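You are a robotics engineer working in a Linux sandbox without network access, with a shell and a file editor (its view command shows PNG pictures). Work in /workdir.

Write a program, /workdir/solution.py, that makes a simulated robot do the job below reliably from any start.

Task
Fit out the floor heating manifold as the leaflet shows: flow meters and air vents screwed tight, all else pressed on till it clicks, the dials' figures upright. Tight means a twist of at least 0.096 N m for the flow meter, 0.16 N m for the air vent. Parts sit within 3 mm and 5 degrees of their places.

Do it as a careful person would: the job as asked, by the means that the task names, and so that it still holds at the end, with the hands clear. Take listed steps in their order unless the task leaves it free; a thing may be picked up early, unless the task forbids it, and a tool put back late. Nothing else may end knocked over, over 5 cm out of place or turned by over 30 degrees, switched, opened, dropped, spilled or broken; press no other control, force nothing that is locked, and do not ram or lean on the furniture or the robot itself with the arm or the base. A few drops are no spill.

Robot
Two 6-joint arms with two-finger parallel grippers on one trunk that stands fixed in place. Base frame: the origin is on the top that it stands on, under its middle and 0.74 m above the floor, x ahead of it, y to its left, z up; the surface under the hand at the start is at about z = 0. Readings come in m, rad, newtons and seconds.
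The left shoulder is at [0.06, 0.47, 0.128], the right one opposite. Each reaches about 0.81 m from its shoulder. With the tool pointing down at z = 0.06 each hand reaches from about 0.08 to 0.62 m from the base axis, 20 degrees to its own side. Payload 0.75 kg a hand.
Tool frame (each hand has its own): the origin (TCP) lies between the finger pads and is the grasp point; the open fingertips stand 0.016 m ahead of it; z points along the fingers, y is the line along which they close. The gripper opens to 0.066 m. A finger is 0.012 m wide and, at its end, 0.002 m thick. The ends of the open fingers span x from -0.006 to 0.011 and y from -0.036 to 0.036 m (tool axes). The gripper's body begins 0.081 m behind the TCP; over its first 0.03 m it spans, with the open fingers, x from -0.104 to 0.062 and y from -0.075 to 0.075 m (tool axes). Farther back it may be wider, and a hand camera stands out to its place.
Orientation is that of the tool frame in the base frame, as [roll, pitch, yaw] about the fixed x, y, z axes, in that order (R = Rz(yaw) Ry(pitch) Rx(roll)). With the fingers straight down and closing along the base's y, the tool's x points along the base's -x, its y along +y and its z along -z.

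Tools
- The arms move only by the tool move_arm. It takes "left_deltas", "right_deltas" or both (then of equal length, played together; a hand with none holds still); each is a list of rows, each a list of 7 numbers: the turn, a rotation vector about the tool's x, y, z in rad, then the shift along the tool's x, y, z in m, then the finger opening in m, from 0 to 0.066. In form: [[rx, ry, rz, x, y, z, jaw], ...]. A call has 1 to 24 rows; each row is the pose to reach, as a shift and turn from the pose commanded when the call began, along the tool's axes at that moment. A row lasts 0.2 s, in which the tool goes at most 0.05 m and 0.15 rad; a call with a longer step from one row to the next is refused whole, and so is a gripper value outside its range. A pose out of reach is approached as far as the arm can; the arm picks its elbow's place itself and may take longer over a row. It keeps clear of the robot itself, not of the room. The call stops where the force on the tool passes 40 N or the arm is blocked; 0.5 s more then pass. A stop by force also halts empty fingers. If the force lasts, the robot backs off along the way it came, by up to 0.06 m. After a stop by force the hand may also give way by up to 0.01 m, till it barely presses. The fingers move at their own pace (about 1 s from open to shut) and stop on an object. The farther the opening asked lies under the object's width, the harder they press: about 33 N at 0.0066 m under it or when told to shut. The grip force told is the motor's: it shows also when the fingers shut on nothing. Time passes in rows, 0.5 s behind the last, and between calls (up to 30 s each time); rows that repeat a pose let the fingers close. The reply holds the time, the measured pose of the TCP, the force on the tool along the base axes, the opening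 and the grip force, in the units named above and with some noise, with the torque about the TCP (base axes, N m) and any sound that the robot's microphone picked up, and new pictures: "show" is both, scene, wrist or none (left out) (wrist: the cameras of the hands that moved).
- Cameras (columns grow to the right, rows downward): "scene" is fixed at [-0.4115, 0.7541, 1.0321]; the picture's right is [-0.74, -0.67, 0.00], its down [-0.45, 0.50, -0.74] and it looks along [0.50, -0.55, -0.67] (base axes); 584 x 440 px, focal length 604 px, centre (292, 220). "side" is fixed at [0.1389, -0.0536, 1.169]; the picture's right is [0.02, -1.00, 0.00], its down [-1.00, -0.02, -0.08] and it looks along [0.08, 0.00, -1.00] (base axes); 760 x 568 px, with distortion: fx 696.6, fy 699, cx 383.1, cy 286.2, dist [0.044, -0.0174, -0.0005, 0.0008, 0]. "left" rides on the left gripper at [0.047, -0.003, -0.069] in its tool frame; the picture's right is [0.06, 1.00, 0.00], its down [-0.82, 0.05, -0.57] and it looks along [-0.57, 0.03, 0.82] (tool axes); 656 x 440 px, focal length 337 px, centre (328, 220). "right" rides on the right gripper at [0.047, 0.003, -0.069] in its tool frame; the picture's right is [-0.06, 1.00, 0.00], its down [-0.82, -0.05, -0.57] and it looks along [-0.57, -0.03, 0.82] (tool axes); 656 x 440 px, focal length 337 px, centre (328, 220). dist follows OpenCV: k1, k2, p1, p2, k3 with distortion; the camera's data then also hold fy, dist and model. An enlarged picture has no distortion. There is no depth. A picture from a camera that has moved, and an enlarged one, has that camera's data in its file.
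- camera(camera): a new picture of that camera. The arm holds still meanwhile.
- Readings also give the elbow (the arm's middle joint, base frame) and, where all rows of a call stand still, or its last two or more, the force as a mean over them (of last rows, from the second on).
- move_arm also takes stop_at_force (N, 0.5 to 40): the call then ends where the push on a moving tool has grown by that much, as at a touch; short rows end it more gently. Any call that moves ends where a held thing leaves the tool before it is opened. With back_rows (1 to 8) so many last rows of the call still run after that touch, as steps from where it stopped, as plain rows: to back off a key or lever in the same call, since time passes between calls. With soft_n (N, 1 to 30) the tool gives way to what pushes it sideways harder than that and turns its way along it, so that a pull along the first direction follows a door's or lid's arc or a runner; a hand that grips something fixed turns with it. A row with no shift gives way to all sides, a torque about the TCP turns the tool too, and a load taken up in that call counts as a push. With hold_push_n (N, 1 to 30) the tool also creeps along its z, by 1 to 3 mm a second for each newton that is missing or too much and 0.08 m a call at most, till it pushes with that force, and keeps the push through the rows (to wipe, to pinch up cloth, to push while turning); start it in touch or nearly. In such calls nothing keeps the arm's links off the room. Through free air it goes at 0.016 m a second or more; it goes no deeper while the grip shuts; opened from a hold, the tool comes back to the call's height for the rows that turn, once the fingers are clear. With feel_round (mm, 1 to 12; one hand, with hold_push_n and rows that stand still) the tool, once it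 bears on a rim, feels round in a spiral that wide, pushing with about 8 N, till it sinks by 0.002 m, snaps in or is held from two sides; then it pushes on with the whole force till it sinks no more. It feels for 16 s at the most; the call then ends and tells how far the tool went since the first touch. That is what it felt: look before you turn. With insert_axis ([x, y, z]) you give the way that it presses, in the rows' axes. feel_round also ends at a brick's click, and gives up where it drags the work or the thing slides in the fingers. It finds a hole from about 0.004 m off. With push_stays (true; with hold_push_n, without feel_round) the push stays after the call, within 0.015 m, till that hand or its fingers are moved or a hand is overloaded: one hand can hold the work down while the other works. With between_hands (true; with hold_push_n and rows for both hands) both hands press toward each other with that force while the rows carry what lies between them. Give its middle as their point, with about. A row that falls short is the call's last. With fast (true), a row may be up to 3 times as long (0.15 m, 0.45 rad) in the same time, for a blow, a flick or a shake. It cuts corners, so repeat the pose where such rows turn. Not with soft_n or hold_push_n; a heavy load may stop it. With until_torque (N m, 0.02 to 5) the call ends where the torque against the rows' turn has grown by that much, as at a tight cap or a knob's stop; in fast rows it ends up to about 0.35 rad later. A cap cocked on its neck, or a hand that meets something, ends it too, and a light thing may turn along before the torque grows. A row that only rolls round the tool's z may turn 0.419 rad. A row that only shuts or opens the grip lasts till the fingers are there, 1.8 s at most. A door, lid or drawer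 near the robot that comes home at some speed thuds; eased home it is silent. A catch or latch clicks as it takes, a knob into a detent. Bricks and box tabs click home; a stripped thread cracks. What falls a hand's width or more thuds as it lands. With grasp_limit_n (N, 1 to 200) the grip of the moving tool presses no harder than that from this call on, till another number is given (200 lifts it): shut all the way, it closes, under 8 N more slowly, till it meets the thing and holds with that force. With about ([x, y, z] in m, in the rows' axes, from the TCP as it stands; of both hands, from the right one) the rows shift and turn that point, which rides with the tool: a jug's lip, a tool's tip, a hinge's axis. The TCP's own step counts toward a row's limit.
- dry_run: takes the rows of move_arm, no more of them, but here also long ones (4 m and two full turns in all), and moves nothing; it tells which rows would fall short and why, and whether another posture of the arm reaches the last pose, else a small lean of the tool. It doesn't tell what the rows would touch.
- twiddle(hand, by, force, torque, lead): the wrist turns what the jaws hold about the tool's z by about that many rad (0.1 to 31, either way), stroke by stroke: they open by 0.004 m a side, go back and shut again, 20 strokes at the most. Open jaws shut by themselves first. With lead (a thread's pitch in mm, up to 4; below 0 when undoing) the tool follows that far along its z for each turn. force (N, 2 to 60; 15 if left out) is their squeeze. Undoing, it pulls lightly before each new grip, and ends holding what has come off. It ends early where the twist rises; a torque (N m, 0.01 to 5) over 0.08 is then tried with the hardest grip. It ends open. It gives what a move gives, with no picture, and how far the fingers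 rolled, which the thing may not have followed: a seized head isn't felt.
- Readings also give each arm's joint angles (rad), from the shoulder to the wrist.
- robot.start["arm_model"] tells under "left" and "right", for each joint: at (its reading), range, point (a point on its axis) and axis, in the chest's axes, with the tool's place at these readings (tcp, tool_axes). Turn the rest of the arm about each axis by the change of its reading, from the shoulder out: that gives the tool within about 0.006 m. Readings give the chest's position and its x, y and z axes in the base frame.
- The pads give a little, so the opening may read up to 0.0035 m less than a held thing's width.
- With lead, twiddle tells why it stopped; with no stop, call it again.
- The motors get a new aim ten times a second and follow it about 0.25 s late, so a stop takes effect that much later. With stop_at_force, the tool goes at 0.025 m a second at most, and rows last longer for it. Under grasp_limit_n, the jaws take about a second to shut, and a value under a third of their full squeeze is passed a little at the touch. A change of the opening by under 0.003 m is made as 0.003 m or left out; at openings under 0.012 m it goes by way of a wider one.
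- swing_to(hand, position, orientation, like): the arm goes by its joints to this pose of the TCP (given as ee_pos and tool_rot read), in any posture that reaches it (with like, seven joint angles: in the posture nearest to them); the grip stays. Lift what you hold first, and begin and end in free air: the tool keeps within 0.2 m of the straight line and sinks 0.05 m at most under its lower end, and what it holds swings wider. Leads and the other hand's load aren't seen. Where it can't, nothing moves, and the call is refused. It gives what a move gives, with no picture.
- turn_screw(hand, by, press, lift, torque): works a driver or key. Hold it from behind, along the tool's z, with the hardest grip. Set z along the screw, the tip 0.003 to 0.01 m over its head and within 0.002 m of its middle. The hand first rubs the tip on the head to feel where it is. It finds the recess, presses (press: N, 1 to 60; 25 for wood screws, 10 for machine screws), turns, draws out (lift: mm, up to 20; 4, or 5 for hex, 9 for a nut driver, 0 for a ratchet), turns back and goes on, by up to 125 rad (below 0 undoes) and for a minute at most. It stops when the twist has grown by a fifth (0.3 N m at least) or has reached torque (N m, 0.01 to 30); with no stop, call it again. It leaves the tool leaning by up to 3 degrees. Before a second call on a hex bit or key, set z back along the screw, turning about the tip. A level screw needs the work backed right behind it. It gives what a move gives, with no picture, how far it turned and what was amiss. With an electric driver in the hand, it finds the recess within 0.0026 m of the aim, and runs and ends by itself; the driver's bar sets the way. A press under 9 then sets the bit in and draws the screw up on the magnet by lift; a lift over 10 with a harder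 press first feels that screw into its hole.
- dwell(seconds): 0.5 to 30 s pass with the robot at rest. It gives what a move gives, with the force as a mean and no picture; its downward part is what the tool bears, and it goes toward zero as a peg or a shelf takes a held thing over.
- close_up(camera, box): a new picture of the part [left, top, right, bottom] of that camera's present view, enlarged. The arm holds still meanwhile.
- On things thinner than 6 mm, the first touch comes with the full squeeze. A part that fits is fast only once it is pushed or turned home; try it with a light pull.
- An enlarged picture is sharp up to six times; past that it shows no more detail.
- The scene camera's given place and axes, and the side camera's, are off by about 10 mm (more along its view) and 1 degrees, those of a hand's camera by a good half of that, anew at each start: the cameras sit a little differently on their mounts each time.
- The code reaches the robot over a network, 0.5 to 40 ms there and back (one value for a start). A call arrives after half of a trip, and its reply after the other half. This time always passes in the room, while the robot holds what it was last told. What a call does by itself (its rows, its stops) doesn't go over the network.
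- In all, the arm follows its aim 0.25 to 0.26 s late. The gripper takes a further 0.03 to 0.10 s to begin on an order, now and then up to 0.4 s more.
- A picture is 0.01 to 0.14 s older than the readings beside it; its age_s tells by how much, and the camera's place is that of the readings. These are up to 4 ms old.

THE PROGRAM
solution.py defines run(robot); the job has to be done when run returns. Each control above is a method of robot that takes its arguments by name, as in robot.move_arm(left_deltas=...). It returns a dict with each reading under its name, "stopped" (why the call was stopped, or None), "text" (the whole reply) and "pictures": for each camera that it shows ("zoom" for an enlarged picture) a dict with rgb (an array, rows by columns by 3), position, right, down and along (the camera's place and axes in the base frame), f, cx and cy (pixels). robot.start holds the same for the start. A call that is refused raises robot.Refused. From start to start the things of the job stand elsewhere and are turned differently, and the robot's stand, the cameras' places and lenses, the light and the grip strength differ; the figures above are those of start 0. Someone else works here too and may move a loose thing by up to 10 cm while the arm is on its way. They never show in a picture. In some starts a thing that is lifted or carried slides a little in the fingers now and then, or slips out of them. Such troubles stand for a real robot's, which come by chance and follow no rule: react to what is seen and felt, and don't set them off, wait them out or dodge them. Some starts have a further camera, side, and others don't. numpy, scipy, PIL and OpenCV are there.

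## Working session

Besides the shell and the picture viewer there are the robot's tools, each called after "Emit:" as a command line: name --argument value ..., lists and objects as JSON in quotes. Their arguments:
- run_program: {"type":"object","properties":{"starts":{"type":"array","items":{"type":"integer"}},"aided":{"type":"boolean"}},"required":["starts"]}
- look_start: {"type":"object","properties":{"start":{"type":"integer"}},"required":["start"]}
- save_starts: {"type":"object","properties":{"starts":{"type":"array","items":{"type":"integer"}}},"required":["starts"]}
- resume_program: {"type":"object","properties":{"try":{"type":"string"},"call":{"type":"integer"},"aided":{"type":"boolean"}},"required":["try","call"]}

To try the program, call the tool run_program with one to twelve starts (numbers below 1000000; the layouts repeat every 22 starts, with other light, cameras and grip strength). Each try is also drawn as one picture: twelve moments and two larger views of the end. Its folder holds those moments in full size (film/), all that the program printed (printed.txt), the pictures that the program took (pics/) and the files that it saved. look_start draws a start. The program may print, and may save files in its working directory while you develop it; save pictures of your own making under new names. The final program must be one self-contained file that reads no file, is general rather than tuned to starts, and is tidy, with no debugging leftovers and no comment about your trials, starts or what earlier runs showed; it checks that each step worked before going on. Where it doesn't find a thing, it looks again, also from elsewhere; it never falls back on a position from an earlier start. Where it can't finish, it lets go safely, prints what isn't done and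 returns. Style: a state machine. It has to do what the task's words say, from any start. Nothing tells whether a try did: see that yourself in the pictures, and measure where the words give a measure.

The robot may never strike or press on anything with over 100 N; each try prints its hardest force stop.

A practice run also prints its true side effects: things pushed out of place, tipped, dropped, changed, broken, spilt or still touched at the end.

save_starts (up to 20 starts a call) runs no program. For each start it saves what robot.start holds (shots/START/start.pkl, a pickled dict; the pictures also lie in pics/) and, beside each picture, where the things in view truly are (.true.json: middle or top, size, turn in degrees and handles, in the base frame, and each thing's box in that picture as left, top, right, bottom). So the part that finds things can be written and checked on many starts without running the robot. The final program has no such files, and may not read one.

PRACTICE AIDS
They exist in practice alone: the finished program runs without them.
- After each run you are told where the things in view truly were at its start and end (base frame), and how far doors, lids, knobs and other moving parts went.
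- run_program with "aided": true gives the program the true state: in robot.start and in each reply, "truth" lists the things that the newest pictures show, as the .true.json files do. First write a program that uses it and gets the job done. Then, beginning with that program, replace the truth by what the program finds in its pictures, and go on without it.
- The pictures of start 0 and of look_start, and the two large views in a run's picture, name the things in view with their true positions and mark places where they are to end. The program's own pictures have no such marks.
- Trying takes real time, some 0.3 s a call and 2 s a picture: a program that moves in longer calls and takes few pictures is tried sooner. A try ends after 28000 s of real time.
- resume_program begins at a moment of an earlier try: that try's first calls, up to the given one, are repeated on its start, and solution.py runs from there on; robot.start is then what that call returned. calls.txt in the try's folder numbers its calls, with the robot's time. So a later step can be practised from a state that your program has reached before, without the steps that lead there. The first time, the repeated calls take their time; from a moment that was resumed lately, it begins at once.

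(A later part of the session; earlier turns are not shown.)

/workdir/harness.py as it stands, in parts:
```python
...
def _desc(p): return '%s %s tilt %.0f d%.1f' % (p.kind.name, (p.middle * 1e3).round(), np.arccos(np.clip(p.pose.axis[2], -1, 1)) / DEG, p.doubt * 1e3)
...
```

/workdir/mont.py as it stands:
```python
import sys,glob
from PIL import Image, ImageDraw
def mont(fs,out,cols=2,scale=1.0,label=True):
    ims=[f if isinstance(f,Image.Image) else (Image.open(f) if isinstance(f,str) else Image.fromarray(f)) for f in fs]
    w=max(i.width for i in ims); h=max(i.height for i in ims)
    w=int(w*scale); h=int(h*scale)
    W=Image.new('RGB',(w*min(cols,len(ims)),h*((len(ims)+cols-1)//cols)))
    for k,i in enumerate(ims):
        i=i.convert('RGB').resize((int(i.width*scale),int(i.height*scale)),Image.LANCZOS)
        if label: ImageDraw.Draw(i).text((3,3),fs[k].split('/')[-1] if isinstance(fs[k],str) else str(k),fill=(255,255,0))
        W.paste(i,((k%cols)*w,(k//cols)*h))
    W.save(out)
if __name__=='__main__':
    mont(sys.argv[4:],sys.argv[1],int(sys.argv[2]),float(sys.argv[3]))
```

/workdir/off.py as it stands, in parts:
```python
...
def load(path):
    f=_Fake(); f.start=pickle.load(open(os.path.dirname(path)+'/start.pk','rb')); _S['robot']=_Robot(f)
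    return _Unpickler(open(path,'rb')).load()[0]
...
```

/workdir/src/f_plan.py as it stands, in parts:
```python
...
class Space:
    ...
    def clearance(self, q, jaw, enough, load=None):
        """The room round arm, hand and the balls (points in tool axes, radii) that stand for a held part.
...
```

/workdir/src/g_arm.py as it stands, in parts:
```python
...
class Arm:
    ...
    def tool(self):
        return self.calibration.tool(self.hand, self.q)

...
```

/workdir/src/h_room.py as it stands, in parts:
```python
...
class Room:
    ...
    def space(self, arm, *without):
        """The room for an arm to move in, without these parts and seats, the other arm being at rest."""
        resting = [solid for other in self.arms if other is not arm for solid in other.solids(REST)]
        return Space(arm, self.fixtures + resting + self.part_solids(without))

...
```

```bash
cd /workdir && cat src/j_job.py
```

```text
# ---------------------------------------------------------------- the job

class State(enum.Enum):
    """Each state is the method of Job of the same name, which returns the next state."""
    LOCATE = "find the manifold and the leaflet"
    PLAN = "choose the next part"
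    SEARCH = "look for a part that is missing"
    APPROACH = "bring the hand over the part"
    SHOVE = "push the part out of a tight place"
    GRASP = "take the part"
    CARRY = "bring the part over its seat"
    SET_DOWN = "lay the part on the table for another grip"
    INSERT = "put the part into its seat"
    PRESS = "press the part till it clicks"
    RELEASE = "let go of the part in its seat"
    SCREW = "screw the part tight"
    CHECK = "look at the part in its seat"
    RECOVER = "get clear after a mishap"
    FINISH = "let go, withdraw and report"
    END = "end"


MOST_STATES, MOST_TRIES, MOST_SEARCHES, MOST_MISHAPS = 900, 10, 30, 60
# Poses of the left tool from which to look at the manifold: x, y, z in mm, yaw and tilt in degrees.
FIRST_VIEWS = ((-125, 120, 280, -25, 5), (-20, 70, 210, -110, -20), (20, 150, 220, 10, 5), (-70, 140, 270, -40, 0),
               (-40, 230, 280, -70, 0), (-60, 30, 260, -50, -15), (-150, 40, 260, 0, 10))
# Offsets at which a part is tried on its seat: along the hand, where its camera judges worst, and sideways.
PECKS = np.array([(0, 0), (1.3, 0), (-1.3, 0), (0.6, 1.2), (-0.6, -1.2), (-0.6, 1.2), (0.6, -1.2), (2.6, 0), (-2.6, 0)]) * MM
ENTRY = 3.3 * MM  # how far under the rim a part has to get
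FIRM_PUSH, HARDEST_PUSH = 36, 48
THREAD_PITCH, THREAD_TURNS = 1.6 * MM, 2.8
TIGHT_MARGIN = 1.25


class Job:
    def __init__(self, robot):
        self.room = Room(robot)
        self.arm = self.room.arms[0]
        self.pick = self.seat = self.spin = None
        self.spoilt = []
        self.searches = self.mishaps = self.fumbles = 0

    def run(self, state=State.LOCATE):
        for count in itertools.count():
            if state is State.END:
                return
            state = self.step(State.FINISH if count == MOST_STATES else state)

    def step(self, state):
        try:
            return getattr(self, state.name.lower())()
        except Mishap as mishap:
            print(f"Could not {state.value}: {mishap}.")
            self.mishaps += 1
            return State.RECOVER if self.mishaps < MOST_MISHAPS else State.FINISH

    # -- moves and looks that several states use

    def go(self, arm, q, opening=None):
        """Takes an arm to a posture through free air."""
        held = self.room.held
        if not arm.in_step:
            arm.swing(arm.q)
        load = held and (held.pose(held.kind.shape.hull), 0)
        route = self.room.space(arm).route(q, max(arm.jaw, min(opening or 0, JAW_OPEN)), load)
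        if route is None:
            raise Mishap("there is no clear way")
        arm.grip, (path, pace) = opening or arm.grip, route
        arm.follow(path, step=0.045 * pace, spin=(0.135 if held else 0.25) * pace)

    def travel(self, arm, q, opening=None):
        """The same, once the other arm is out of the way."""
        for other in self.room.arms:
            if other is not arm and not other.at_rest:
                self.arm = other
                self.go(other, REST, JAW_OPEN)
        self.arm = arm
        self.go(arm, q, opening)

    def travel_to(self, arm, tool, opening=None):
        q = self.room.space(arm).posture(tool)
        if q is None:
            raise Mishap("a pose is out of reach")
        self.travel(arm, q, opening)

    def look_from(self, arm, q):
        self.travel(arm, q, JAW_OPEN)
        return self.room.look(arm)

    def look_at_held(self):
        """Checks the hold and finds the part in the fingers. Tells whether it was seen."""
        self.arm.check_hold()
        held, view = self.room.held, self.room.look(self.arm)
        seen = self.room.sight_held(self.arm, view)
        if seen and held.kind in DIALS and (upright := read_dial(view, self.arm.tool @ held.pose)):
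            held.pose, held.read = self.arm.tool.inv @ upright, True
        return seen

    def look_at_seat(self, view):
        """The part as it is seen in the seat, or None."""
        kind, pose = self.seat.kind, self.room.sight_seated(self.arm, view, self.seat)
        upright = pose and kind in DIALS and read_dial(view, pose)
        return pose and Part(kind, upright or pose, read=bool(upright))

    def sits_well(self, part):
        """Whether this part is as far in as it should be by now, and square."""
        seat = self.seat
        if not part or not (seat.fast or seat.torque):
            return False
        highest = seat.home + 3 * MM if seat.fast else seat.gate - 1.5 * MM
        return bool(part.pose.p[2] < highest and abs(turn_vector(part.pose.R)[2]) < 3.5 * DEG)

    def tool_for(self, height, offset=0):
        """The tool's pose that has the held part upright over its seat at this height."""
        return self.seat.at(height, self.spin).shifted(offset) @ self.room.held.pose.inv

    @property
    def held_end(self):
        return (self.arm.tool @ self.room.held.pose).p

    @property
    def held_grip(self):
        return Grip(self.room.held.pose.inv, self.arm.width)

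    def let_go(self, force=0):
        self.arm.relax(force)
        self.room.held = None
        self.arm.set_grip(max(self.arm.jaw, self.arm.width) + PLAY)
        self.arm.line(backed(self.arm.tool, STAND_OFF))

    def hover(self, offset, rim):
        self.arm.line(self.tool_for(rim + 3 * MM, offset), within=0.5 * MM)

    def sink(self, offset, rim, floor):
        """Lowers the part past the rim till it bears on something. Gives the height at which it stops."""
        for height in np.arange(rim - 3.5 * MM, floor - 1.5 * MM, -3 * MM):
            self.arm.line(self.tool_for(height, offset), step=4 * MM)
            if self.held_end[2] - height > 2.6 * MM or self.arm.clicked:
                break
        return self.held_end[2]

    def push(self, force):
        """Presses the part straight down from where it is."""
        offset = (self.held_end - self.seat.spot) * (1, 1, 0)
        self.arm.press(self.tool_for(self.held_end[2], offset), self.held_end, force)

    def feel_rim(self, across):
        """The height at which the part stands on the seat's rim, going by the arm's readings, or None if unclear."""
        gate, rims = self.seat.gate, []
        for offset in (5 * MM * across, -5 * MM * across):
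            self.hover(offset, gate + 1 * MM)
            rims.append(self.sink(offset, gate, gate - 6 * MM))
            self.arm.line(self.arm.tool.shifted((max(gate - rims[-1], 0) + 4 * MM) * Z))
            if abs(rims[-1] - gate) < 2 * MM:
                return rims[-1]
        return max(rims) if np.ptp(rims) < 1.5 * MM and abs(max(rims) - gate) < 4.5 * MM else None

    def peck(self, offset, rim):
        """Tries the part on its seat at this offset. Tells whether it went in."""
        self.hover(offset, rim)
        depth = rim - self.sink(offset, rim, rim - self.seat.gate + self.seat.home)
        if 1.2 * MM < depth < ENTRY and not self.arm.clicked:
            self.push(16)
            depth = rim - self.held_end[2]
        if depth < ENTRY and not self.arm.clicked:
            self.arm.line(self.arm.tool.shifted((max(depth, 0) + 3 * MM) * Z))
        return depth >= ENTRY or self.arm.clicked

    def draw_out(self):
        """Lifts the part off its seat, for another try as it is or in a new grip."""
        self.arm.line(self.tool_for(self.seat.mouth + HOVER))
        self.fumbles += 1
        return State.INSERT if self.fumbles < 3 else State.SET_DOWN

    def stroke(self, strokes, point):
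        """Grips the part in its seat and turns it once, or till it is tight. Gives the number of spins made."""
        arm, seat, path = self.arm, self.seat, strokes.path
        arm.pinch(seat.kind.width)
        done = 0
        while done < len(path) - 1 and not seat.fast:
            slack = seat.turned < (THREAD_TURNS - 0.9) * TURN
            count = min(9 if slack else 2 if seat.stiff else 5, len(path) - 1 - done)
            arm.follow(arm.q + path[done + 1:done + count + 1] - path[done], spin=strokes.spin, **arm.bearing_down(point, 3))
            done += count
            seat.turned += count * SPINS[1]
            if slack:
                seat.idle_twists += (arm.twist,)
            elif arm.twist - np.median(seat.idle_twists) > TIGHT_MARGIN * seat.torque * math.cos(strokes.lean):
                seat.stiff += 1
            seat.fast = seat.stiff >= 3
        arm.relax()
        arm.set_grip(seat.kind.width + 1.5 * PLAY)
        return done

    # -- the states

    def locate(self):
        room, views = self.room, []
        for arm in room.arms[::-1]:
            side, anchored = SIDE[arm.hand], 0
            for x, y, z, yaw, tilt in FIRST_VIEWS:
                tool = Pose(np.array([x, y * side, z]) * MM, about_z(yaw * side * DEG) @ DOWN @ about_y(tilt * DEG))
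                if anchored < 3 and (q := room.space(arm).nearest_posture(tool)) is not None:
                    view = self.look_from(arm, q)
                    anchored += view.anchored
                    views += [(arm, view)] * view.anchored
            if anchored < 2:
                print("The manifold was not found.")
                return State.FINISH
        room.leaflet = find_leaflet([view for _, view in views])
        room.wonder()
        for arm, view in views:
            room.scan(arm, view)
        return State.PLAN

    def plan(self):
        seats = [seat for seat in self.room.seats if not seat.done]
        if not seats or any(seat.tries >= MOST_TRIES for seat in seats):
            return State.FINISH
        self.seat = next((seat for seat in seats if seat.filled), None)
        if self.seat:
            return State.SCREW
        self.pick = Chooser(self.room, seats[0].kind, self.spoilt).choose()
        return State.APPROACH if self.pick else State.SEARCH

    def search(self):
        room = self.room
        self.searches += 1
        if self.searches > MOST_SEARCHES:
            return State.FINISH
        if self.searches == 1:
            kind = next(seat.kind for seat in room.seats if not seat.done)
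            for part in room.loose:
                if part.kind is kind:
                    part.doubt = 10 * MM
                    room.wonder(part.middle)
        if room.interest.sum() < 15:
            room.wonder()
        if vantage := room.next_vantage():
            room.scan(vantage[0], self.look_from(*vantage))
        return State.PLAN

    def approach(self):
        room, pick = self.room, self.pick
        arm, part, planned = pick.arm, pick.part, pick.tool
        self.spoilt.append(dataclasses.replace(pick, part=dataclasses.replace(part)))
        self.travel_to(arm, backed(planned, STAND_OFF), pick.grip.opening + PLAY)
        view = room.look(arm)
        part.doubt = max(part.doubt, 3 * MM)
        room.scan(arm, view)
        if part not in room.loose:
            return State.PLAN
        if part.kind in DIALS and not part.read and (upright := read_dial(view, part.pose)):
            part.pose, part.read = upright, True
            self.spoilt.pop()
            return State.PLAN
        rating = Chooser(room, part.kind).rate_pick(arm, part, pick.grip, pick.spin, -math.inf)
        shift = planned.twist_to(pick.tool)
        if norm(shift[3:]) > 12 * MM or norm(shift[:3]) > 0.4 or rating < min(0, pick.score - 1.5 * MM):
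            return State.PLAN
        return State.GRASP if pick.shove is None else State.SHOVE

    def shove(self):
        pick, arm, part, start = self.pick, self.arm, self.pick.part, self.pick.tool
        arm.set_grip(pick.grip.opening)
        arm.line(backed(start, 20 * MM), within=1 * MM)
        for share in np.linspace(0, 1, 2 + int(norm(pick.shove) / 0.012)):
            arm.line(start.shifted(share * pick.shove), step=6 * MM)
            if norm(start.p + share * pick.shove - arm.tool.p) > 6 * MM:
                break
        part.pose, part.doubt = part.pose.shifted(max(share - 8 * MM / norm(pick.shove), 0) * pick.shove), 15 * MM
        arm.line(backed(arm.tool.shifted(-6 * MM * unit(pick.shove)), STAND_OFF))
        self.room.wonder(part.middle)
        self.room.scan(arm, self.room.look(arm))
        return State.PLAN

    def grasp(self):
        room, pick = self.room, self.pick
        arm, part = pick.arm, pick.part
        if room.space(arm, part).rate([pick.tool], arm.jaw) < GOOD:
            arm.grip = pick.grip.opening
        arm.line(backed(pick.tool, 17 * MM))
        found = room.finder(arm, room.look(arm)).again(part)
        if not found:
            arm.line(backed(pick.tool, STAND_OFF))
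            room.lose(part)
            return State.PLAN
        part.pose = found.pose
        arm.line(backed(pick.tool, 15 * MM), within=(0.5 if pick.relay else 1) * MM)
        arm.line(pick.tool, step=6 * MM)
        if (pick.tool.p - arm.tool.p) @ pick.tool.axis > 4 * MM:
            raise Mishap("the fingers met something")
        room.loose.remove(part)
        room.held = Part(part.kind, arm.tool.inv @ part.pose, read=part.read)
        room.held.pose.p[1] -= room.held.pose(pick.grip.pose(0.01 * Z)[2] * Z)[1]
        room.taken = dataclasses.replace(room.held, doubt=(10 if part.propped else 2) * MM)
        self.searches = self.fumbles = 0
        arm.pinch(pick.grip.width)
        arm.line(arm.tool.shifted((2 * LIFT if part.on_seat else LIFT) * Z))
        seen = self.look_at_held()
        if seen:
            self.spoilt.pop()
        return State.CARRY if seen and not pick.relay else State.SET_DOWN

    def carry(self):
        held, arm = self.room.held, self.arm
        if held.kind in DIALS and not held.read:
            return State.SET_DOWN
        spins = (0.0,) if held.read else tuple(SPINS)
        _, self.spin, self.seat = Chooser(self.room, held.kind).seat_for(arm, self.held_grip, spins)
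        if self.seat is None:
            return State.SET_DOWN
        arm.clicked = False
        self.travel_to(arm, self.tool_for(self.seat.mouth + HOVER))
        return State.INSERT if self.look_at_held() else State.SET_DOWN

    def set_down(self):
        room, arm, held, self.seat = self.room, self.arm, self.room.held, None
        room.setbacks[arm, self.pick.grip] += not self.pick.relay
        chooser = Chooser(room, held.kind)
        staged = chooser.stage(arm, self.held_grip) or next(chooser.stagings(arm, self.held_grip), None)
        laid, tool = staged if staged and self.fumbles < 4 else (self.pick.part, self.pick.part.pose @ held.pose.inv)
        end = tool @ held.pose
        self.travel_to(arm, tool.shifted(LIFT * Z))
        self.look_at_held()
        tool = (tool @ held.pose).moved_to(end) @ held.pose.inv
        arm.line(tool.shifted(8 * MM * Z))
        arm.line(tool.shifted(-1.5 * MM * Z), step=4 * MM)
        laid.doubt = 10 * MM
        room.loose.append(laid)
        self.let_go()
        room.scan(arm, room.look(arm))
        return State.PLAN

    def insert(self):
        seat, arm = self.seat, self.arm
        seat.tries += 1
        if seat.mouth > seat.gate:
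            arm.line(self.tool_for(seat.mouth + 3 * MM), within=1.2 * MM)
            arm.line(self.tool_for(seat.gate + 8 * MM), step=12 * MM)
        arm.line(self.tool_for(seat.gate + 4 * MM), within=1 * MM)
        if self.look_at_held():
            across = unit(arm.tool.R[:, 1] * (1, 1, 0))
            rim = self.feel_rim(across) if seat.torque else seat.gate
            if rim and any(self.peck(along * np.cross(Z, across) + sideways * across, rim) for along, sideways in PECKS):
                if not seat.torque:
                    return State.PRESS
                self.look_at_held()
                if rim - self.held_end[2] > 0.6 * ENTRY:
                    return State.RELEASE
        return self.draw_out()

    def press(self):
        arm, force, limit = self.arm, 18, min(FIRM_PUSH + 4 * (self.seat.tries - 1), HARDEST_PUSH)
        for _ in range(10):
            if not arm.clicked and self.held_end[2] > self.seat.home - 7 * MM:
                self.push(force)
                force += min(12, 1.2 * (limit - norm(arm.force)))
        if not arm.clicked:
            arm.relax()
        return State.RELEASE if arm.clicked else self.draw_out()

    def release(self):
        self.seat.filled = True
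        self.let_go(10)
        self.seat.fast = self.arm.clicked and not self.seat.torque
        return State.CHECK

    def screw(self):
        room, seat = self.room, self.seat
        seat.tries, seat.stiff = seat.tries + 1, 0
        opening, point = seat.kind.width + 1.5 * PLAY, seat.at(seat.entered + 41 * MM).p
        strokes = max((room.space(arm, seat).strokes(point, opening) for arm in room.arms), key=lambda option: option.value)
        if not strokes.postures:
            raise Mishap("no hand can turn it")
        arm, limit = strokes.arm, seat.turned + 5 * TURN
        self.travel_to(arm, backed(strokes.tools[0], STAND_OFF), opening)
        room.look(arm)
        while seat.turned < limit and not seat.fast:
            first = strokes.tools[0].shifted(-THREAD_PITCH * np.clip(seat.turned / TURN - 0.5, 0, THREAD_TURNS) * Z)
            if norm((first.p - arm.tool.p) * (1, 1, 0.4)) > 1.3 * MM:
                arm.line(first, within=1 * MM)
            done = self.stroke(strokes, point)
            if not seat.fast:
                arm.follow(arm.q + strokes.path[done - 1::-1] - strokes.path[done], spin=max(strokes.spin, 0.25))
        arm.line(backed(arm.tool, STAND_OFF))
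        return State.CHECK

    def check(self):
        room, seat = self.room, self.seat
        part = self.look_at_seat(room.look(self.arm))
        if not self.sits_well(part) or seat.kind in DIALS and not part.read:
            top = seat.part.pose((seat.kind.shape.top + 3 * MM) * Z)
            if vantage := room.vantage([self.arm], top, 0.15, top[None], np.ones(1)):
                second = self.look_at_seat(self.look_from(*vantage))
                part = max(filter(None, (second, part)), key=lambda part: part.read, default=None)
        threaded = bool(part) and (0 < seat.turned < 4 * TURN or seat.stiff > 0)
        seat.filled = self.sits_well(part) or threaded
        seat.done = seat.fast = seat.fast and self.sits_well(part)
        if not seat.filled:
            seat.turned, seat.stiff = 0.0, 0
            if part:
                part.pose = seat.at(part.pose.p[2], turn_vector(part.pose.R)[2])
                room.loose.append(part)
            else:
                room.wonder(seat.spot)
        return State.PLAN

    def recover(self):
        room, arm, held, seat = self.room, self.arm, self.room.held, self.seat
        at_seat = held and seat and norm(self.held_end - seat.at(seat.gate).p) < seat.mouth - seat.gate + 2 * HOVER
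        if at_seat and (arm.clicked or not arm.holding):
            return State.RELEASE
        if held and arm.holding:
            self.fumbles += 1
            with contextlib.suppress(Mishap):
                arm.line(arm.tool.shifted((seat.mouth + HOVER - self.held_end[2] if at_seat else 2 * HOVER) * Z))
            return State.CARRY if self.look_at_held() and self.fumbles < 3 and not self.pick.relay else State.SET_DOWN
        if held:
            room.wonder(self.held_end)
        room.held = None
        with contextlib.suppress(Mishap):
            arm.set_grip(arm.grip or max(arm.jaw, arm.width) + PLAY)
            arm.line(backed(arm.tool, STAND_OFF if arm.tool.p[2] < 0.18 else 0))
        if seat and seat.filled and not seat.done:
            return State.CHECK
        room.scan(arm, room.look(arm))
        return State.PLAN

    def finish(self):
        if self.room.held and self.arm.holding:
            with contextlib.suppress(Mishap):
                self.set_down()
        for arm in sorted(self.room.arms, key=lambda arm: arm is not self.arm):
            with contextlib.suppress(Mishap):
                self.go(arm, REST, None if arm.holding else JAW_OPEN)
        undone = [seat.name for seat in self.room.seats if not seat.done]
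        print("Not done: " + ", ".join(undone) if undone else "The manifold is fitted out.")
        return State.END


def run(robot):
    Job(robot).run()
```

```bash
cd /workdir && cat t87.py; echo ------; cat t88.py; echo -----; cat off.py; echo ----; cat harness.py; cat h_cap.py; cat sm.sh; grep -n "BEARABLE" src/*.py
```

```text
exec(open('off.py').read())
d='runs/036_start104/'
f=open(d+'moves.pk','rb')
try:
    while 1:
        m=pickle.load(f)
        if 222<m[0]<231: print(m[0],m[1],'jaw %.1f'%(m[7]*1e3),m[5])
except EOFError: pass
job=load(d+'j0352.pk'); room=job.room
for p in room.loose: print(_desc(p))
part=[p for p in room.loose if p.kind is METER and abs(p.middle[0]-.104)<.01][0]; print(part.pose.axis*100, part.middle*1e3)
C=Chooser(room,METER,job.spoilt)
others = Solids(room.fixtures + room.part_solids([part])); skin=part.pose(part.kind.shape.dots[0][::3]); print('gap',others.gaps(skin).min()*1e3)
for b in SPINS[::3]:
    way=.04*heading(b); swept=np.concatenate([skin + share * way for share in np.linspace(0, 1, 12)])
    pk=next(C.shoves(part,way),None); print(round(b/DEG),'%.1f'%(others.gaps(swept).min()*1e3),pk and (pk.arm.hand,pk.score*1e3))
BEARABLE=-12*MM
for arm in room.arms:
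  for g in METER.grips+METER.rough:
    s,sp=best_spin(functools.partial(C.rate_pick,arm,part,g))
    if sp is not None: print(arm.hand,'lean %.0f w%.0f'%(np.arctan2(-g.pose.axis[0],-g.pose.axis[2])/DEG,g.width*1e3),g.pose.p*1e3,'%.1f'%(s*1e3),round(sp/DEG))
------
exec(open('off.py').read())
d='runs/036_start104/'
job=load(d+'j0352.pk'); room=job.room
part=[p for p in room.loose if p.kind is METER and abs(p.middle[0]-.104)<.01][0]
C=Chooser(room,METER,job.spoilt); A=Chooser(room,METER,gone=part)
others = Solids(room.fixtures + room.part_solids([part])); skin=part.pose(part.kind.shape.dots[0][::3])
for b in (90,270):
  for dist in (.04,.07,.1,.13,.17,.21,.25):
    way=dist*heading(b*DEG); swept=np.concatenate([skin + share * way for share in np.linspace(0, 1, 12)])
    pk=next(C.shoves(part,way),None); on=A.best_pick([dataclasses.replace(part,pose=part.pose.shifted(way))])
    print(b,dist,'%.1f'%(others.gaps(swept).min()*1e3),pk and (pk.arm.hand,round(pk.score*1e3,1)),on and (on.arm.hand,on.relay,round(on.score*1e3,1)))
-----
# offline: load a job checkpoint with the present source
import glob as _g, pickle, time, json, sys, os
exec(compile(''.join(open(f).read() for f in sorted(_g.glob('/workdir/src/*.py')))+open('/workdir/harness.py').read(),'all_src','exec'))
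from mont import mont
def say(*a): print(*a)
class _Fake:
    Refused=KeyError
def load(path):
    f=_Fake(); f.start=pickle.load(open(os.path.dirname(path)+'/start.pk','rb')); _S['robot']=_Robot(f)
    return _Unpickler(open(path,'rb')).load()[0]
def loadview(path):
    d=pickle.load(open(path,'rb'))
    v=View(dict(rgb=d['rgb'],f=d['f'],cx=d['centre'][0]+.5,cy=d['centre'][1]+.5),Pose(*d['cam'])); T=Pose(*d['tool'])
    for k in finger_hulls(d['jaw']): v.hide(T(k),3)
    return v,d
COL={'dark':(255,0,255),'red':(0,255,0),'blue':(255,255,0),'brass':(0,255,255),'white':(255,0,0),'wood':(0,0,255),'bright':(255,0,0)}
def draw(v,E,s=1,im=None):
    if im is None: im=cv2.resize(v.rgb,None,fx=s,fy=s,interpolation=cv2.INTER_CUBIC)
    E,px,n=v.trace(E)
    for p,m in zip(px,E.material): cv2.circle(im,tuple(((p+.5)*s*16-8).round().astype(int).tolist()),14,COL.get(MATERIALS[m],(255,128,0)),-1,cv2.LINE_AA,4)
    return im
----


# ================= development harness (not part of the final program)
import os as _os, pickle as _pk, time as _time, sys as _sys, traceback as _tb, json as _json
np.set_printoptions(precision=1, suppress=True, linewidth=200)
_S = {'clock': 0, 'calls': 0, 'n': 0, 'log': []}
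def say(*a): print('%.0f #%d' % (_S['clock'], _S['calls']), *a, file=open('dev.txt', 'a'))
def _tw(t): return t * np.r_[[1 / DEG] * 3, [1e3] * 3]
class _Robot:
    def __init__(s, r): s.__dict__.update(r=r, start=r.start, Refused=r.Refused)
    def __getattr__(s, name):
        if name.startswith('__'): raise AttributeError(name)
        def f(**k):
            _S['calls'] += 1
            try: r = getattr(s.r, name)(**k)
            except s.Refused: _S['calls'] -= 1; raise
            _S['clock'] = r.get('clock', _S['clock'])
            extra = [l for l in r['text'].split('\n') if l and not l.startswith(('clock', 'left_', 'right_', 'left joints allow', 'right joints allow', 'chest', 'stops so', 'taken', 'truth'))]
            if extra and name not in ('camera', 'close_up'): say('      !', name, str(extra)[:420])
            return r
        return f
def _wrap(cls, name, after):
    old = getattr(cls, name)
    def new(s, *a, **k):
        t = _time.process_time(); r = old(s, *a, **k); _S['t' + name] = _S.get('t' + name, 0) + _time.process_time() - t
        after(s, r, *a, **k); return r
    setattr(cls, name, new)
_COL = [(255,0,255),(0,255,0),(255,255,0),(0,255,255),(255,0,0),(0,0,255),(255,0,0)]
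def _keep(view, tag, *E):
    im = view.rgb.copy()
    for e in E:
        e, px, n = view.trace(e)
        for p, m in zip(px, e.material): cv2.circle(im, tuple((p * 16).round().astype(int).tolist()), 12, _COL[m], -1, cv2.LINE_AA, 4)
    cv2.imwrite('o%04d_%s.jpg' % (_S['calls'], tag), im[..., ::-1], [1, 88])
def _desc(p): return '%s %s tilt %.0f d%.1f' % (p.kind.name, (p.middle * 1e3).round(), np.arccos(np.clip(p.pose.axis[2], -1, 1)) / DEG, p.doubt * 1e3)
_old_absorb = Calibration.absorb
def _absorb(s, at, pivot, fit): _S['fit'] = '%.2f %d %s' % (fit.share, fit.count, _tw(Pose(pivot).twist_to(fit.pose @ Pose(pivot)))); _old_absorb(s, at, pivot, fit)
Calibration.absorb = _absorb
def _look(s, v, arm):
    say('    look', arm.hand[0], _S['fit'] if v.anchored else 'free'); _S['view'] = v
    _pk.dump(dict(rgb=v.rgb, f=v.f, centre=v.centre, cam=(v.camera.p, v.camera.R), tool=(arm.tool.p, arm.tool.R), jaw=arm.jaw, hand=arm.hand, q=arm.q, bench=s.calibration.state[:4].copy(), leaflet=(s.leaflet.p, s.leaflet.R), state=_S.get('state'),
                  held=s.held and (s.held.kind.name, s.held.pose.p, s.held.pose.R), seats=[(t.filled, t.done) for t in s.seats], loose=[(p.kind.name, p.pose.p, p.pose.R, p.doubt) for p in s.loose], other=[a.q for a in s.arms]), open('v%04d.pk' % _S['calls'], 'wb'))
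_wrap(Room, 'look', _look)
def _scan(s, r, arm, view):
    _keep(view, 'scan', *[p.kind.shape.edges(p.pose, view.camera.p) for p in s.loose]); now = {id(p): _desc(p) for p in s.loose}; was = _S.get('known', {})
    say('    scan missing', [s.missing(k) for k in KINDS], 'interest %.0f' % s.interest.sum(), '+', [d for i, d in now.items() if i not in was], '-', [d for i, d in was.items() if i not in now]); _S['known'] = now; _S.setdefault('refs', []).extend(s.loose)
_wrap(Room, 'scan', _scan)
_old_locate = View.locate
def _locate(s, *a, **k): _S['first'] = _S.get('prev'); _S['prev'] = _S.get('last'); f = _S['last'] = _old_locate(s, *a, **k); return f
View.locate = _locate
def _held(s, r, arm, view):
    H = s.held.pose; say('    held', r, '%.2f/%.2f/%.2f %d' % (_S['first'].share, _S['prev'].share, _S['last'].share, _S['last'].count), 'slid', _tw((arm.tool @ H).twist_to(_S['last'].pose)), 'mid', s.held.middle * 1e3, 'lean %.1f %.1f' % (np.arctan2(H.axis[0], -H.axis[2]) / DEG, np.arcsin(H.axis[1]) / DEG), 'jaw %.1f' % (arm.jaw * 1e3))
    _keep(view, 'held', s.held.kind.shape.edges(arm.tool @ H, view.camera.p))
_wrap(Room, 'sight_held', _held)
def _seated(s, r, arm, view, seat):
    f = _S['last']; say('    seated', seat.name, r is not None, '%.2f %d' % (f.share, f.count), _tw(seat.at(seat.home).twist_to(f.pose))); _keep(view, 'seated', seat.kind.shape.edges(f.pose, view.camera.p))
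_wrap(Room, 'sight_seated', _seated)
def _choose(s, p):
    say('  pick', p and (p.arm.hand, _desc(p.part), 'lean %.0f' % (np.arctan2(-p.grip.pose.axis[0], -p.grip.pose.axis[2]) / DEG) + " w%.0f %s" % (p.grip.width * 1e3, "relay" if p.relay else "" if p.shove is None else "SHOVE %s" % (p.shove * 1e3)), 'spin %.0f' % (p.spin / DEG), 'score %.1f' % (p.score * 1e3)))
_wrap(Chooser, 'choose', _choose)
def _line(s, r, goal, *a, **k):
    if _S.get('state') in ('GRASP', 'SET_DOWN', 'SHOVE') and k.get('step'): say('      line z %.1f' % (goal.p[2] * 1e3), _tw(goal.twist_to(s.tool))[3:], 'F', s.force)
_wrap(Arm, 'line', _line)
_wrap(Arm, 'press', lambda s, r, tool, point, force: say('      press %.0f' % force, 'z %.1f' % (point[2] * 1e3), _tw(tool.twist_to(s.tool)), 'F', s.force))
def _follow(s, r, path, *a, **k):
    if 'lead' in k: say('      turn %.0f twist %.2f z %.1f jaw %.1f' % (len(path) * 10, s.twist, s.tool.p[2] * 1e3, s.jaw * 1e3), 'F', s.force, 'T', np.array(_S['reply'][s.hand + '_ft_torque']) * 100)
_wrap(Arm, 'follow', _follow)
_wrap(Space, 'strokes', lambda s, r, *a: say('    strokes', s.arm.hand, 'lean %.0f angle %.0f' % (r.lean / DEG, r.angle / DEG)))
_wrap(Room, 'next_vantage', lambda *a, **k: None)
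_wrap(Space, 'route', lambda s, r, *a, **k: r and r[1] < 1 and say('    route pace', r[1], len(r[0])))
class _Pickler(_pk.Pickler):
    def persistent_id(s, o):
        if isinstance(o, _Robot): return 'robot'
        if isinstance(o, Kind): return o.name
        if isinstance(o, State): return 'S:' + o.name
    def reducer_override(s, o):
        if isinstance(o, type) and globals().get(o.__name__) is o and o.__module__ == __name__: return eval, ('__import__("builtins")._G[%r]' % o.__name__,)
        return NotImplemented
class _Unpickler(_pk.Unpickler):
    def persistent_load(s, i): return _S['robot'] if i == 'robot' else State[i[2:]] if i[:2] == 'S:' else next(k for k in KINDS if k.name == i)
import builtins as _b; _b._G = globals()
_old_step = Job.step
def _step(s, state):
    _S['state'] = state.name; say(state.name, s.seat.name if s.seat and state.name in ('INSERT', 'SCREW') else '')
    with open('j%04d.pk' % _S['calls'], 'wb') as f: _Pickler(f).dump((s, state, _S['calls']))
    r = _old_step(s, state)
    return _HOOK(s, state, r)
Job.step = _step
def _HOOK(job, state, nxt): return nxt
_RESUME = None
def run(robot):
    R = _S['robot'] = _Robot(robot)
    try:
        if _RESUME:
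            job, state, _S['calls'] = _Unpickler(open(_RESUME, 'rb')).load(); R.start = _pk.load(open(_os.path.dirname(_RESUME) + '/start.pk', 'rb'))
        else:
            job, state = Job(R), State.LOCATE
        _pk.dump(R.start, open('start.pk', 'wb'))
        job.run(state)
    except Exception:
        say(_tb.format_exc()); print('crashed')
    say({k: round(v) for k, v in _S.items() if k[0] == 't'}, 'cpu', round(_time.process_time()))
_old_take = Arm.take
def _take(s, reply):
    _old_take(s, reply); _S['reply'] = reply
Arm.take = _take
_old_send = Arm.send
def _send(s, aims, **o):
    try: _old_send(s, aims, **o)
    finally:
        with open('moves.pk', 'ab') as f: _pk.dump((_S['calls'], _S.get('state'), s.hand, np.array(aims), s.q, s.force, np.array(_S['reply'][s.hand + '_ft_torque']), s.jaw, _S['clock']), f)
Arm.send = _send

_wrap(Job, 'sink', lambda s, r, offset, rim, floor: say('      sink off', offset[:2] * 1e3, 'rim %+.1f depth %.1f' % ((rim - s.seat.gate) * 1e3, (rim - r) * 1e3), 'at', (s.held_end - s.seat.spot)[:2] * 1e3, 'F', s.arm.force))
_old_read = read_dial
def read_dial(view, pose):
    r = _old_read(view, pose); say('    dial', r and '%.1f' % (np.arctan2(r.R[1, 0], r.R[0, 0]) / DEG)); return r
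def _HOOK(job,state,nxt):
    if job.mishaps>14 or _S['clock']>2400: return State.FINISH if state is not State.FINISH and nxt is not State.END else nxt
    return nxt
#!/bin/bash
# summary of mishaps and sounds per start
for d in runs/$1_start*; do echo "== $d $(grep -c ' INSERT' $d/dev.txt) ins $(grep -c ' SET_DOWN' $d/dev.txt) set $(grep -c ' SEARCH' $d/dev.txt) srch $(grep -c ' SCREW' $d/dev.txt) scr $(grep -c ' APPROACH' $d/dev.txt) appr $(grep -c 'sink off' $d/dev.txt) sinks $(grep -c 'heard: snap' $d/dev.txt) snaps $(grep -c 'look [lr] free' $d/dev.txt) free"; grep "!!\|heard:.*pop\|thud\|crack\|Traceback\|seated.*False" $d/dev.txt | cut -c1-${2:-150} | head -${3:-12}; done
src/f_plan.py:29:AMPLE, GOOD, BEARABLE = 6 * MM, 2 * MM, -4 * MM  # ratings of a pose
src/i_choose.py:7:    best = (BEARABLE, None)
src/i_choose.py:62:        best = (BEARABLE, None, None)
src/i_choose.py:87:            if self.seat_for(arm, grip)[0] > (best.score if best else BEARABLE):
src/i_choose.py:90:                if score > (best.score + 0.5 * MM if best else BEARABLE):
```

```bash
cd /workdir && grep -n "#32[0-9]\|#33[0-5]" runs/036_start107/dev.txt | cut -c1-260 | head -60
```

```text
179:464 #320       turn 40 twist 0.05 z 150.3 jaw 14.6 F [-3.7 -5.1  4.8] T [10.  3.  9.]
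180:469 #323       ! move_arm ['stopped in row 9 (right hand): the arm was blocked (hand on something outside); the commanded pose is now the measured one']
181:469 #323 !! Could not screw the part tight: stopped: stopped in row 9 (right hand): the arm was blocked (hand on something outside); the commanded pose is now the measured one.
182:469 #323 RECOVER 
183:471 #325       ! move_arm ['stopped in row 5 (right hand): the force on the tool passed its limit at 46 N (the readings are from after the stop); the commanded pose is now the measured one']
184:471 #325 CHECK 
185:472 #327     look r 0.84 226 [-0.1  0.  -0.   0.2 -0.7  0.1]
186:472 #327     seated flow meter 1 True 0.83 103 [-0.2  0.1  0.  -0.1 -0.1  1.2]
187:472 #327 PLAN 
188:472 #327 SCREW flow meter 1
189:472 #327     strokes left lean -32 angle 90
190:472 #327     strokes right lean -22 angle 140
191:474 #329       ! move_arm ['stopped in row 3 (right hand): the force on the tool passed its limit at 44 N (the readings are from after the stop); the commanded pose is now the measured one']
192:474 #329 !! Could not screw the part tight: stopped: stopped in row 3 (right hand): the force on the tool passed its limit at 44 N (the readings are from after the stop); the commanded pose is now the measured one.
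193:474 #329 RECOVER 
194:476 #331 CHECK 
195:477 #333     look r 0.87 325 [-0.  -0.   0.  -0.1  0.4  0.1]
196:477 #333     seated flow meter 1 True 0.91 133 [-0.1  0.5  0.   0.   0.4  0.4]
197:477 #333 PLAN 
198:477 #333 SCREW flow meter 1
199:477 #333     strokes left lean -32 angle 90
200:477 #333     strokes right lean -22 angle 140
```

```bash
cd /workdir && cat > t89.py <<'E'
exec(open('off.py').read())
d='runs/036_start107/'
f=open(d+'moves.pk','rb')
np.set_printoptions(precision=3)
try:
    while 1:
        m=pickle.load(f)
        if 312<m[0]<340:
            print(m[0],m[1],m[2],len(m[3]),'jaw %.1f'%(m[7]*1e3),'F',m[5],'T',m[6]); print('   aim0',m[3][0],'\n   aimN',m[3][-1],'\n   q   ',m[4])
            if m[0] in (323,325,329): print(m[3])
except EOFError: pass
E
python3 t89.py; sed -n 150,180p runs/036_start107/dev.txt | cut -c1-200; ls runs/036_start107/o03[0-3]*; ls runs/036_start107/j03[0-3]*
```

```text
313 SCREW right 1 jaw 28.3 F [0.4 1.5 1.4] T [-0.05 -0.03  0.01]
   aim0 [ 1.011  0.644  0.862 -0.391  1.529  1.331] 
   aimN [ 1.011  0.644  0.862 -0.391  1.529  1.331] 
   q    [ 1.011  0.659  0.883 -0.385  1.519  1.326]
314 SCREW right 12 jaw 28.3 F [-6.3 -5.3 -2.5] T [ 0.04 -0.12 -0.08]
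   aim0 [ 1.     0.552  1.009 -0.362  1.389  1.148] 
   aimN [ 0.737  0.659  0.855  0.374  1.531 -1.384] 
   q    [ 0.74   0.661  0.896  0.37   1.511 -1.386]
315 SCREW right 2 jaw 28.3 F [-6.5 -5.5 -1.8] T [ 0.11  0.01 -0.03]
   aim0 [ 0.736  0.677  0.822  0.366  1.56  -1.36 ] 
   aimN [ 0.736  0.677  0.822  0.366  1.56  -1.36 ] 
   q    [ 0.739  0.681  0.861  0.368  1.542 -1.37 ]
316 SCREW right 4 jaw 28.3 F [-6.7 -6.1 -2.1] T [ 0.09 -0.04 -0.04]
   aim0 [ 0.736  0.678  0.815  0.365  1.564 -1.359] 
   aimN [ 0.735  0.679  0.801  0.363  1.574 -1.355] 
   q    [ 0.735  0.688  0.833  0.368  1.562 -1.366]
317 SCREW right 1 jaw 14.6 F [-2.7 -1.8  2.8] T [ 0.07 -0.09  0.01]
   aim0 [ 0.735  0.679  0.801  0.363  1.574 -1.355] 
   aimN [ 0.735  0.679  0.801  0.363  1.574 -1.355] 
   q    [ 0.735  0.688  0.833  0.367  1.564 -1.362]
318 SCREW right 8 jaw 14.6 F [4.  4.4 5. ] T [-0.11  0.24  0.07]
   aim0 [ 0.741  0.616  0.903  0.353  1.493 -1.269] 
   aimN [ 0.818  0.431  1.22   0.153  1.13  -0.457] 
   q    [ 0.816  0.455  1.232  0.162  1.123 -0.464]
319 SCREW right 8 jaw 14.6 F [-2.9 -4.   4.4] T [0.12 0.07 0.05]
   aim0 [ 0.836  0.414  1.252  0.104  1.093 -0.308] 
   aimN [ 0.951  0.477  1.178 -0.243  1.178  0.649] 
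   q    [ 0.949  0.474  1.203 -0.237  1.162  0.648]
320 SCREW right 7 jaw 14.6 F [-3.7 -5.1  4.8] T [0.1  0.03 0.09]
   aim0 [ 0.964  0.494  1.151 -0.277  1.212  0.776] 
   aimN [ 1.009  0.669  0.85  -0.388  1.536  1.348] 
   q    [ 1.011  0.661  0.885 -0.388  1.517  1.348]
321 SCREW right 2 jaw 14.6 F [4.4 5.9 8. ] T [-0.32  0.31 -0.05]
   aim0 [ 1.011  0.639  0.876 -0.392  1.516  1.348] 
   aimN [ 1.011  0.639  0.876 -0.392  1.516  1.348] 
   q    [ 1.011  0.653  0.899 -0.387  1.504  1.346]
322 SCREW right 1 jaw 27.5 F [1.  2.9 0.6] T [-0.01 -0.03 -0.02]
   aim0 [ 1.011  0.639  0.876 -0.392  1.516  1.348] 
   aimN [ 1.011  0.639  0.876 -0.392  1.516  1.348] 
   q    [ 1.01   0.653  0.899 -0.384  1.504  1.345]
323 SCREW right 12 jaw 26.6 F [ 2.8 10.4  9.3] T [-3.82 -0.8  -1.83]
   aim0 [ 0.999  0.546  1.023 -0.363  1.376  1.17 ] 
   aimN [ 0.737  0.653  0.872  0.374  1.516 -1.365] 
   q    [0.878 0.429 1.287 0.008 1.067 0.087]
[[ 0.999  0.546  1.023 -0.363  1.376  1.17 ]
 [ 0.981  0.481  1.136 -0.319  1.251  0.946]
 [ 0.956  0.43   1.221 -0.254  1.148  0.697]
 [ 0.925  0.396  1.278 -0.165  1.072  0.423]
 [ 0.889  0.381  1.304 -0.056  1.036  0.124]
 [ 0.856  0.401  1.285  0.045  1.046 -0.141]
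 [ 0.825  0.424  1.263  0.141  1.077 -0.403]
 [ 0.792  0.455  1.212  0.234  1.146 -0.681]
 [ 0.767  0.504  1.129  0.301  1.248 -0.933]
 [ 0.748  0.57   1.017  0.347  1.372 -1.16 ]
 [ 0.737  0.653  0.872  0.374  1.516 -1.365]
 [ 0.737  0.653  0.872  0.374  1.516 -1.365]]
324 RECOVER right 1 jaw 26.6 F [ 2.7 10.8  7.9] T [-3.73 -0.88 -1.72]
   aim0 [0.878 0.429 1.287 0.008 1.067 0.087] 
   aimN [0.878 0.429 1.287 0.008 1.067 0.087] 
   q    [0.88  0.428 1.289 0.006 1.064 0.086]
325 RECOVER right 5 jaw 27.0 F [ 3.3  7.2 -0.3] T [-2.06 -0.21 -0.75]
   aim0 [0.879 0.404 1.277 0.006 1.066 0.086] 
   aimN [0.878 0.319 1.25  0.005 1.163 0.086] 
   q    [ 0.882  0.428  1.288 -0.001  1.069  0.071]
[[0.879 0.404 1.277 0.006 1.066 0.086]
 [0.879 0.374 1.271 0.005 1.089 0.086]
 [0.878 0.347 1.261 0.005 1.124 0.086]
 [0.878 0.319 1.25  0.005 1.163 0.086]
 [0.878 0.319 1.25  0.005 1.163 0.086]]
326 CHECK right 1 jaw 27.2 F [ 1.8  5.5 -0.1] T [-1.71 -0.24 -0.66]
   aim0 [ 0.882  0.428  1.288 -0.001  1.069  0.071] 
   aimN [ 0.882  0.428  1.288 -0.001  1.069  0.071] 
   q    [ 0.883  0.429  1.288 -0.003  1.069  0.076]
329 SCREW right 15 jaw 27.5 F [-2.5 -4.9 -2.3] T [-0.02  0.07  0.  ]
   aim0 [ 0.884  0.325  1.325 -0.003  1.134  0.08 ] 
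   aimN [ 0.704  0.691  0.647  0.379  1.721 -1.338] 
   q    [ 0.888  0.408  1.309 -0.011  1.083  0.042]
[[ 0.884  0.325  1.325 -0.003  1.134  0.08 ]
 [ 0.884  0.223  1.369 -0.002  1.208  0.08 ]
 [ 0.884  0.121  1.412 -0.001  1.282  0.08 ]
 [ 0.884  0.019  1.456  0.     1.357  0.08 ]
 [ 0.884 -0.085  1.5    0.001  1.433  0.08 ]
 [ 0.884 -0.189  1.545  0.002  1.509  0.08 ]
 [ 0.884 -0.294  1.59   0.003  1.586  0.08 ]
 [ 0.864 -0.203  1.486  0.046  1.616 -0.069]
 [ 0.837 -0.051  1.344  0.103  1.634 -0.284]
 [ 0.81   0.099  1.203  0.159  1.651 -0.497]
 [ 0.783  0.248  1.063  0.214  1.669 -0.709]
 [ 0.757  0.396  0.924  0.269  1.686 -0.919]
 [ 0.731  0.544  0.785  0.324  1.704 -1.129]
 [ 0.704  0.691  0.647  0.379  1.721 -1.338]
 [ 0.704  0.691  0.647  0.379  1.721 -1.338]]
330 RECOVER right 1 jaw 27.5 F [-3.5 -4.6 -1. ] T [-0.08  0.11  0.  ]
   aim0 [ 0.888  0.408  1.309 -0.011  1.083  0.042] 
   aimN [ 0.888  0.408  1.309 -0.011  1.083  0.042] 
   q    [ 0.888  0.414  1.304 -0.012  1.077  0.041]
331 RECOVER right 5 jaw 27.5 F [ 0.5  0.6 -2.2] T [ 0.09 -0.1   0.  ]
   aim0 [ 0.888  0.388  1.292 -0.012  1.08   0.041] 
   aimN [ 0.888  0.308  1.259 -0.012  1.179  0.04 ] 
   q    [ 0.884  0.338  1.261 -0.012  1.16   0.04 ]
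332 CHECK right 1 jaw 27.5 F [ 0.   0.5 -2.5] T [ 0.06 -0.11  0.04]
   aim0 [ 0.888  0.308  1.259 -0.012  1.179  0.04 ] 
   aimN [ 0.888  0.308  1.259 -0.012  1.179  0.04 ] 
   q    [ 0.884  0.338  1.261 -0.012  1.16   0.04 ]
335 SCREW right 8 jaw 27.5 F [-5.1 -4.3 -2.7] T [ 0.02 -0.08 -0.07]
   aim0 [ 0.885  0.337  1.121 -0.012  1.28   0.04 ] 
   aimN [ 0.704  0.692  0.647  0.379  1.721 -1.338] 
   q    [ 0.705  0.696  0.668  0.37   1.713 -1.336]
336 SCREW right 1 jaw 27.5 F [-3.9 -4.  -2.2] T [ 0.   -0.05 -0.06]
   aim0 [ 0.704  0.692  0.647  0.379  1.721 -1.338] 
   aimN [ 0.704  0.692  0.647  0.379  1.721 -1.338] 
   q    [ 0.705  0.697  0.667  0.37   1.713 -1.337]
338 SCREW right 5 jaw 27.5 F [ 2.3  1.4 -2.6] T [ 0.12 -0.01 -0.02]
   aim0 [ 0.709  0.656  0.685  0.371  1.693 -1.344] 
   aimN [ 0.739  0.647  0.843  0.365  1.548 -1.369] 
   q    [ 0.738  0.677  0.857  0.361  1.542 -1.37 ]
339 SCREW right 5 jaw 27.5 F [-6.5 -4.9 -1.2] T [ 0.02 -0.11 -0.04]
   aim0 [ 0.739  0.654  0.839  0.367  1.551 -1.367] 
   aimN [ 0.739  0.674  0.826  0.373  1.559 -1.361] 
   q    [ 0.738  0.684  0.836  0.368  1.561 -1.362]
336 #238     held True 0.85/0.84/0.84 69 slid [-0.3  0.1  0.   0.1  0.   0.2] mid [-3.5 -0.  14. ] lean 71.8 0.2 jaw 14.2
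342 #242       sink off [-4.7  1.7] rim +0.0 depth -0.7 at [-4.3  0.4] F [-4.5  4.2  4. ]
352 #250       sink off [-0.  0.] rim +0.7 depth 4.6 at [-0.5 -0.3] F [-2.3  4.3  5.3]
353 #252     look l 0.79 437 [ 0.1 -0.1 -0.  -0.3  0.2  0.1]
353 #252     held True 0.72/0.75/0.76 70 slid [-0.2  0.2 -0.   0.   0.3  0.4] mid [-3.6  0.  13.7] lean 72.0 0.1 jaw 14.2
353 #252 RELEASE 
356 #255 CHECK 
357 #257     look l 0.76 491 [ 0.1  0.   0.  -0.3 -0.   0.1]
357 #257     seated flow meter 1 True 0.90 131 [-0.3  0.  -0.  -0.3 -0.4  6.1]
357 #257 PLAN 
357 #257 SCREW flow meter 1
357 #257     strokes left lean -32 angle 90
357 #257     strokes right lean -22 angle 140
364 #261     look r 0.93 382 [-0.  -0.  -0.   0.4  0.1  0.1]
374 #267       turn 90 twist -0.01 z 155.4 jaw 14.4 F [-2.1 -3.2  4.2] T [12. -7.  2.]
377 #268       turn 50 twist 0.06 z 154.9 jaw 14.6 F [-4.5 -7.4  4.9] T [-2.  7.  5.]
392 #277       turn 90 twist -0.02 z 153.9 jaw 14.4 F [-4.2 -5.7  3.8] T [16.  4.  4.]
394 #278       turn 50 twist 0.07 z 153.8 jaw 14.4 F [-4.7 -7.9  4.4] T [0. 5. 7.]
405 #285       turn 90 twist -0.02 z 152.5 jaw 14.2 F [-6.  -7.4  4.6] T [17. -6.  2.]
407 #286       turn 50 twist -0.03 z 152.3 jaw 14.2 F [-4.3 -6.9  3.4] T [ 19. -13.   6.]
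419 #293       turn 90 twist -0.02 z 153.2 jaw 14.4 F [-4.4 -5.7  2.7] T [17. 11.  6.]
421 #294       turn 50 twist 0.06 z 153.0 jaw 14.4 F [-2.7 -6.2  2.5] T [12.  5. 11.]
433 #301       turn 90 twist -0.02 z 151.9 jaw 14.6 F [-3.8 -5.7  4.2] T [15. 13.  6.]
435 #302       turn 50 twist 0.03 z 151.5 jaw 14.6 F [-5.6 -6.8  4.8] T [8. 7. 5.]
445 #309       turn 50 twist -0.01 z 152.1 jaw 14.2 F [2.8 2.6 3.6] T [ 5. 14.  5.]
447 #310       turn 50 twist -0.01 z 151.9 jaw 14.2 F [-4.5 -6.1  3.9] T [19. -4.  6.]
449 #311       turn 40 twist 0.04 z 151.8 jaw 14.2 F [-2.7 -4.8  3.6] T [10.  1.  8.]
460 #318       turn 50 twist -0.00 z 150.5 jaw 14.6 F [4.  4.4 5. ] T [-11.  24.   7.]
462 #319       turn 50 twist -0.00 z 150.4 jaw 14.6 F [-2.9 -4.   4.4] T [12.  7.  5.]
464 #320       turn 40 twist 0.05 z 150.3 jaw 14.6 F [-3.7 -5.1  4.8] T [10.  3.  9.]
469 #323       ! move_arm ['stopped in row 9 (right hand): the arm was blocked (hand on something outside); the commanded pose is now the measured one']
runs/036_start107/o0327_seated.jpg
runs/036_start107/o0333_seated.jpg
runs/036_start107/j0323.pk
runs/036_start107/j0325.pk
runs/036_start107/j0327.pk
runs/036_start107/j0329.pk
runs/036_start107/j0331.pk
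runs/036_start107/j0333.pk
```

```bash
cd /workdir && ls runs/036_start107/film runs/036_start107/pics | head -30; cat > t90.py <<'E'
exec(open('off.py').read())
d='runs/036_start107/'
job=load(d+'j0323.pk'); room=job.room; arm=job.arm
print([ (s.name,s.filled,s.done) for s in room.seats[:4]])
print('tool',arm.tool.p*1e3, arm.tool.R)
sp=room.space(arm,job.seat)
print(sp.clearance(arm.q,arm.jaw,.05)*1e3, room.space(arm).clearance(arm.q,arm.jaw,.05)*1e3)
for a in room.arms: print(a.hand,a.q)
for p in room.loose: print(_desc(p))
print(room.leaflet.p)
E
python3 t90.py; python3 mont.py v/a.png 2 1 runs/036_start107/o0327_seated.jpg runs/036_start107/o0333_seated.jpg
```

```text
runs/036_start107/film:
00_0s.png
01_65s.png
02_101s.png
03_163s.png
04_256s.png
05_394s.png
06_551s.png
07_754s.png
08_934s.png
09_1157s.png
10_1354s.png
11_1648s.png

runs/036_start107/pics:
000_left.json
000_left.png
000_right.json
000_right.png
000_scene.json
000_scene.png
000_side.json
000_side.png
004_right.json
004_right.png
008_right.json
008_right.png
011_right.json
011_right.png
017_left.json
[('flow meter 1', True, False), ('flow meter 2', True, True), ('flow meter 3', True, True), ('flow meter 4', False, False)]
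tool [ 41.2  73.8 146. ] [[-0.7 -0.7  0.2]
 [-0.6  0.7  0.3]
 [-0.4  0.1 -0.9]]
0.05918518315821018 -2.645104470717233
left [ 0.  -0.3  1.6  0.   1.8 -0. ]
right [0.9 0.4 1.3 0.  1.1 0.1]
adapter ring [ -16. -230.    6.] tilt 0 d4.6
blue dial [114.  89.  18.] tilt 0 d7.4
air vent [-121.  135.   15.] tilt 90 d6.3
valve actuator [ 114. -287.   26.] tilt 0 d9.6
valve actuator [ 281. -273.   26.] tilt 0 d9.1
locking collar [ 305. -346.    8.] tilt 0 d11.7
locking collar [154. -90.   8.] tilt 0 d7.9
adapter ring [ 150. -152.    6.] tilt 0 d5.6
locking collar [ 207. -282.    8.] tilt 0 d7.8
red dial [  2. 428.  18.] tilt 0 d7.4
air vent [-27. 214.  15.] tilt 90 d4.3
adapter ring [-243. -103.    6.] tilt 0 d10.6
flow meter [-152.  313.   11.] tilt 96 d0.9
[0.2 0.  0. ]
```

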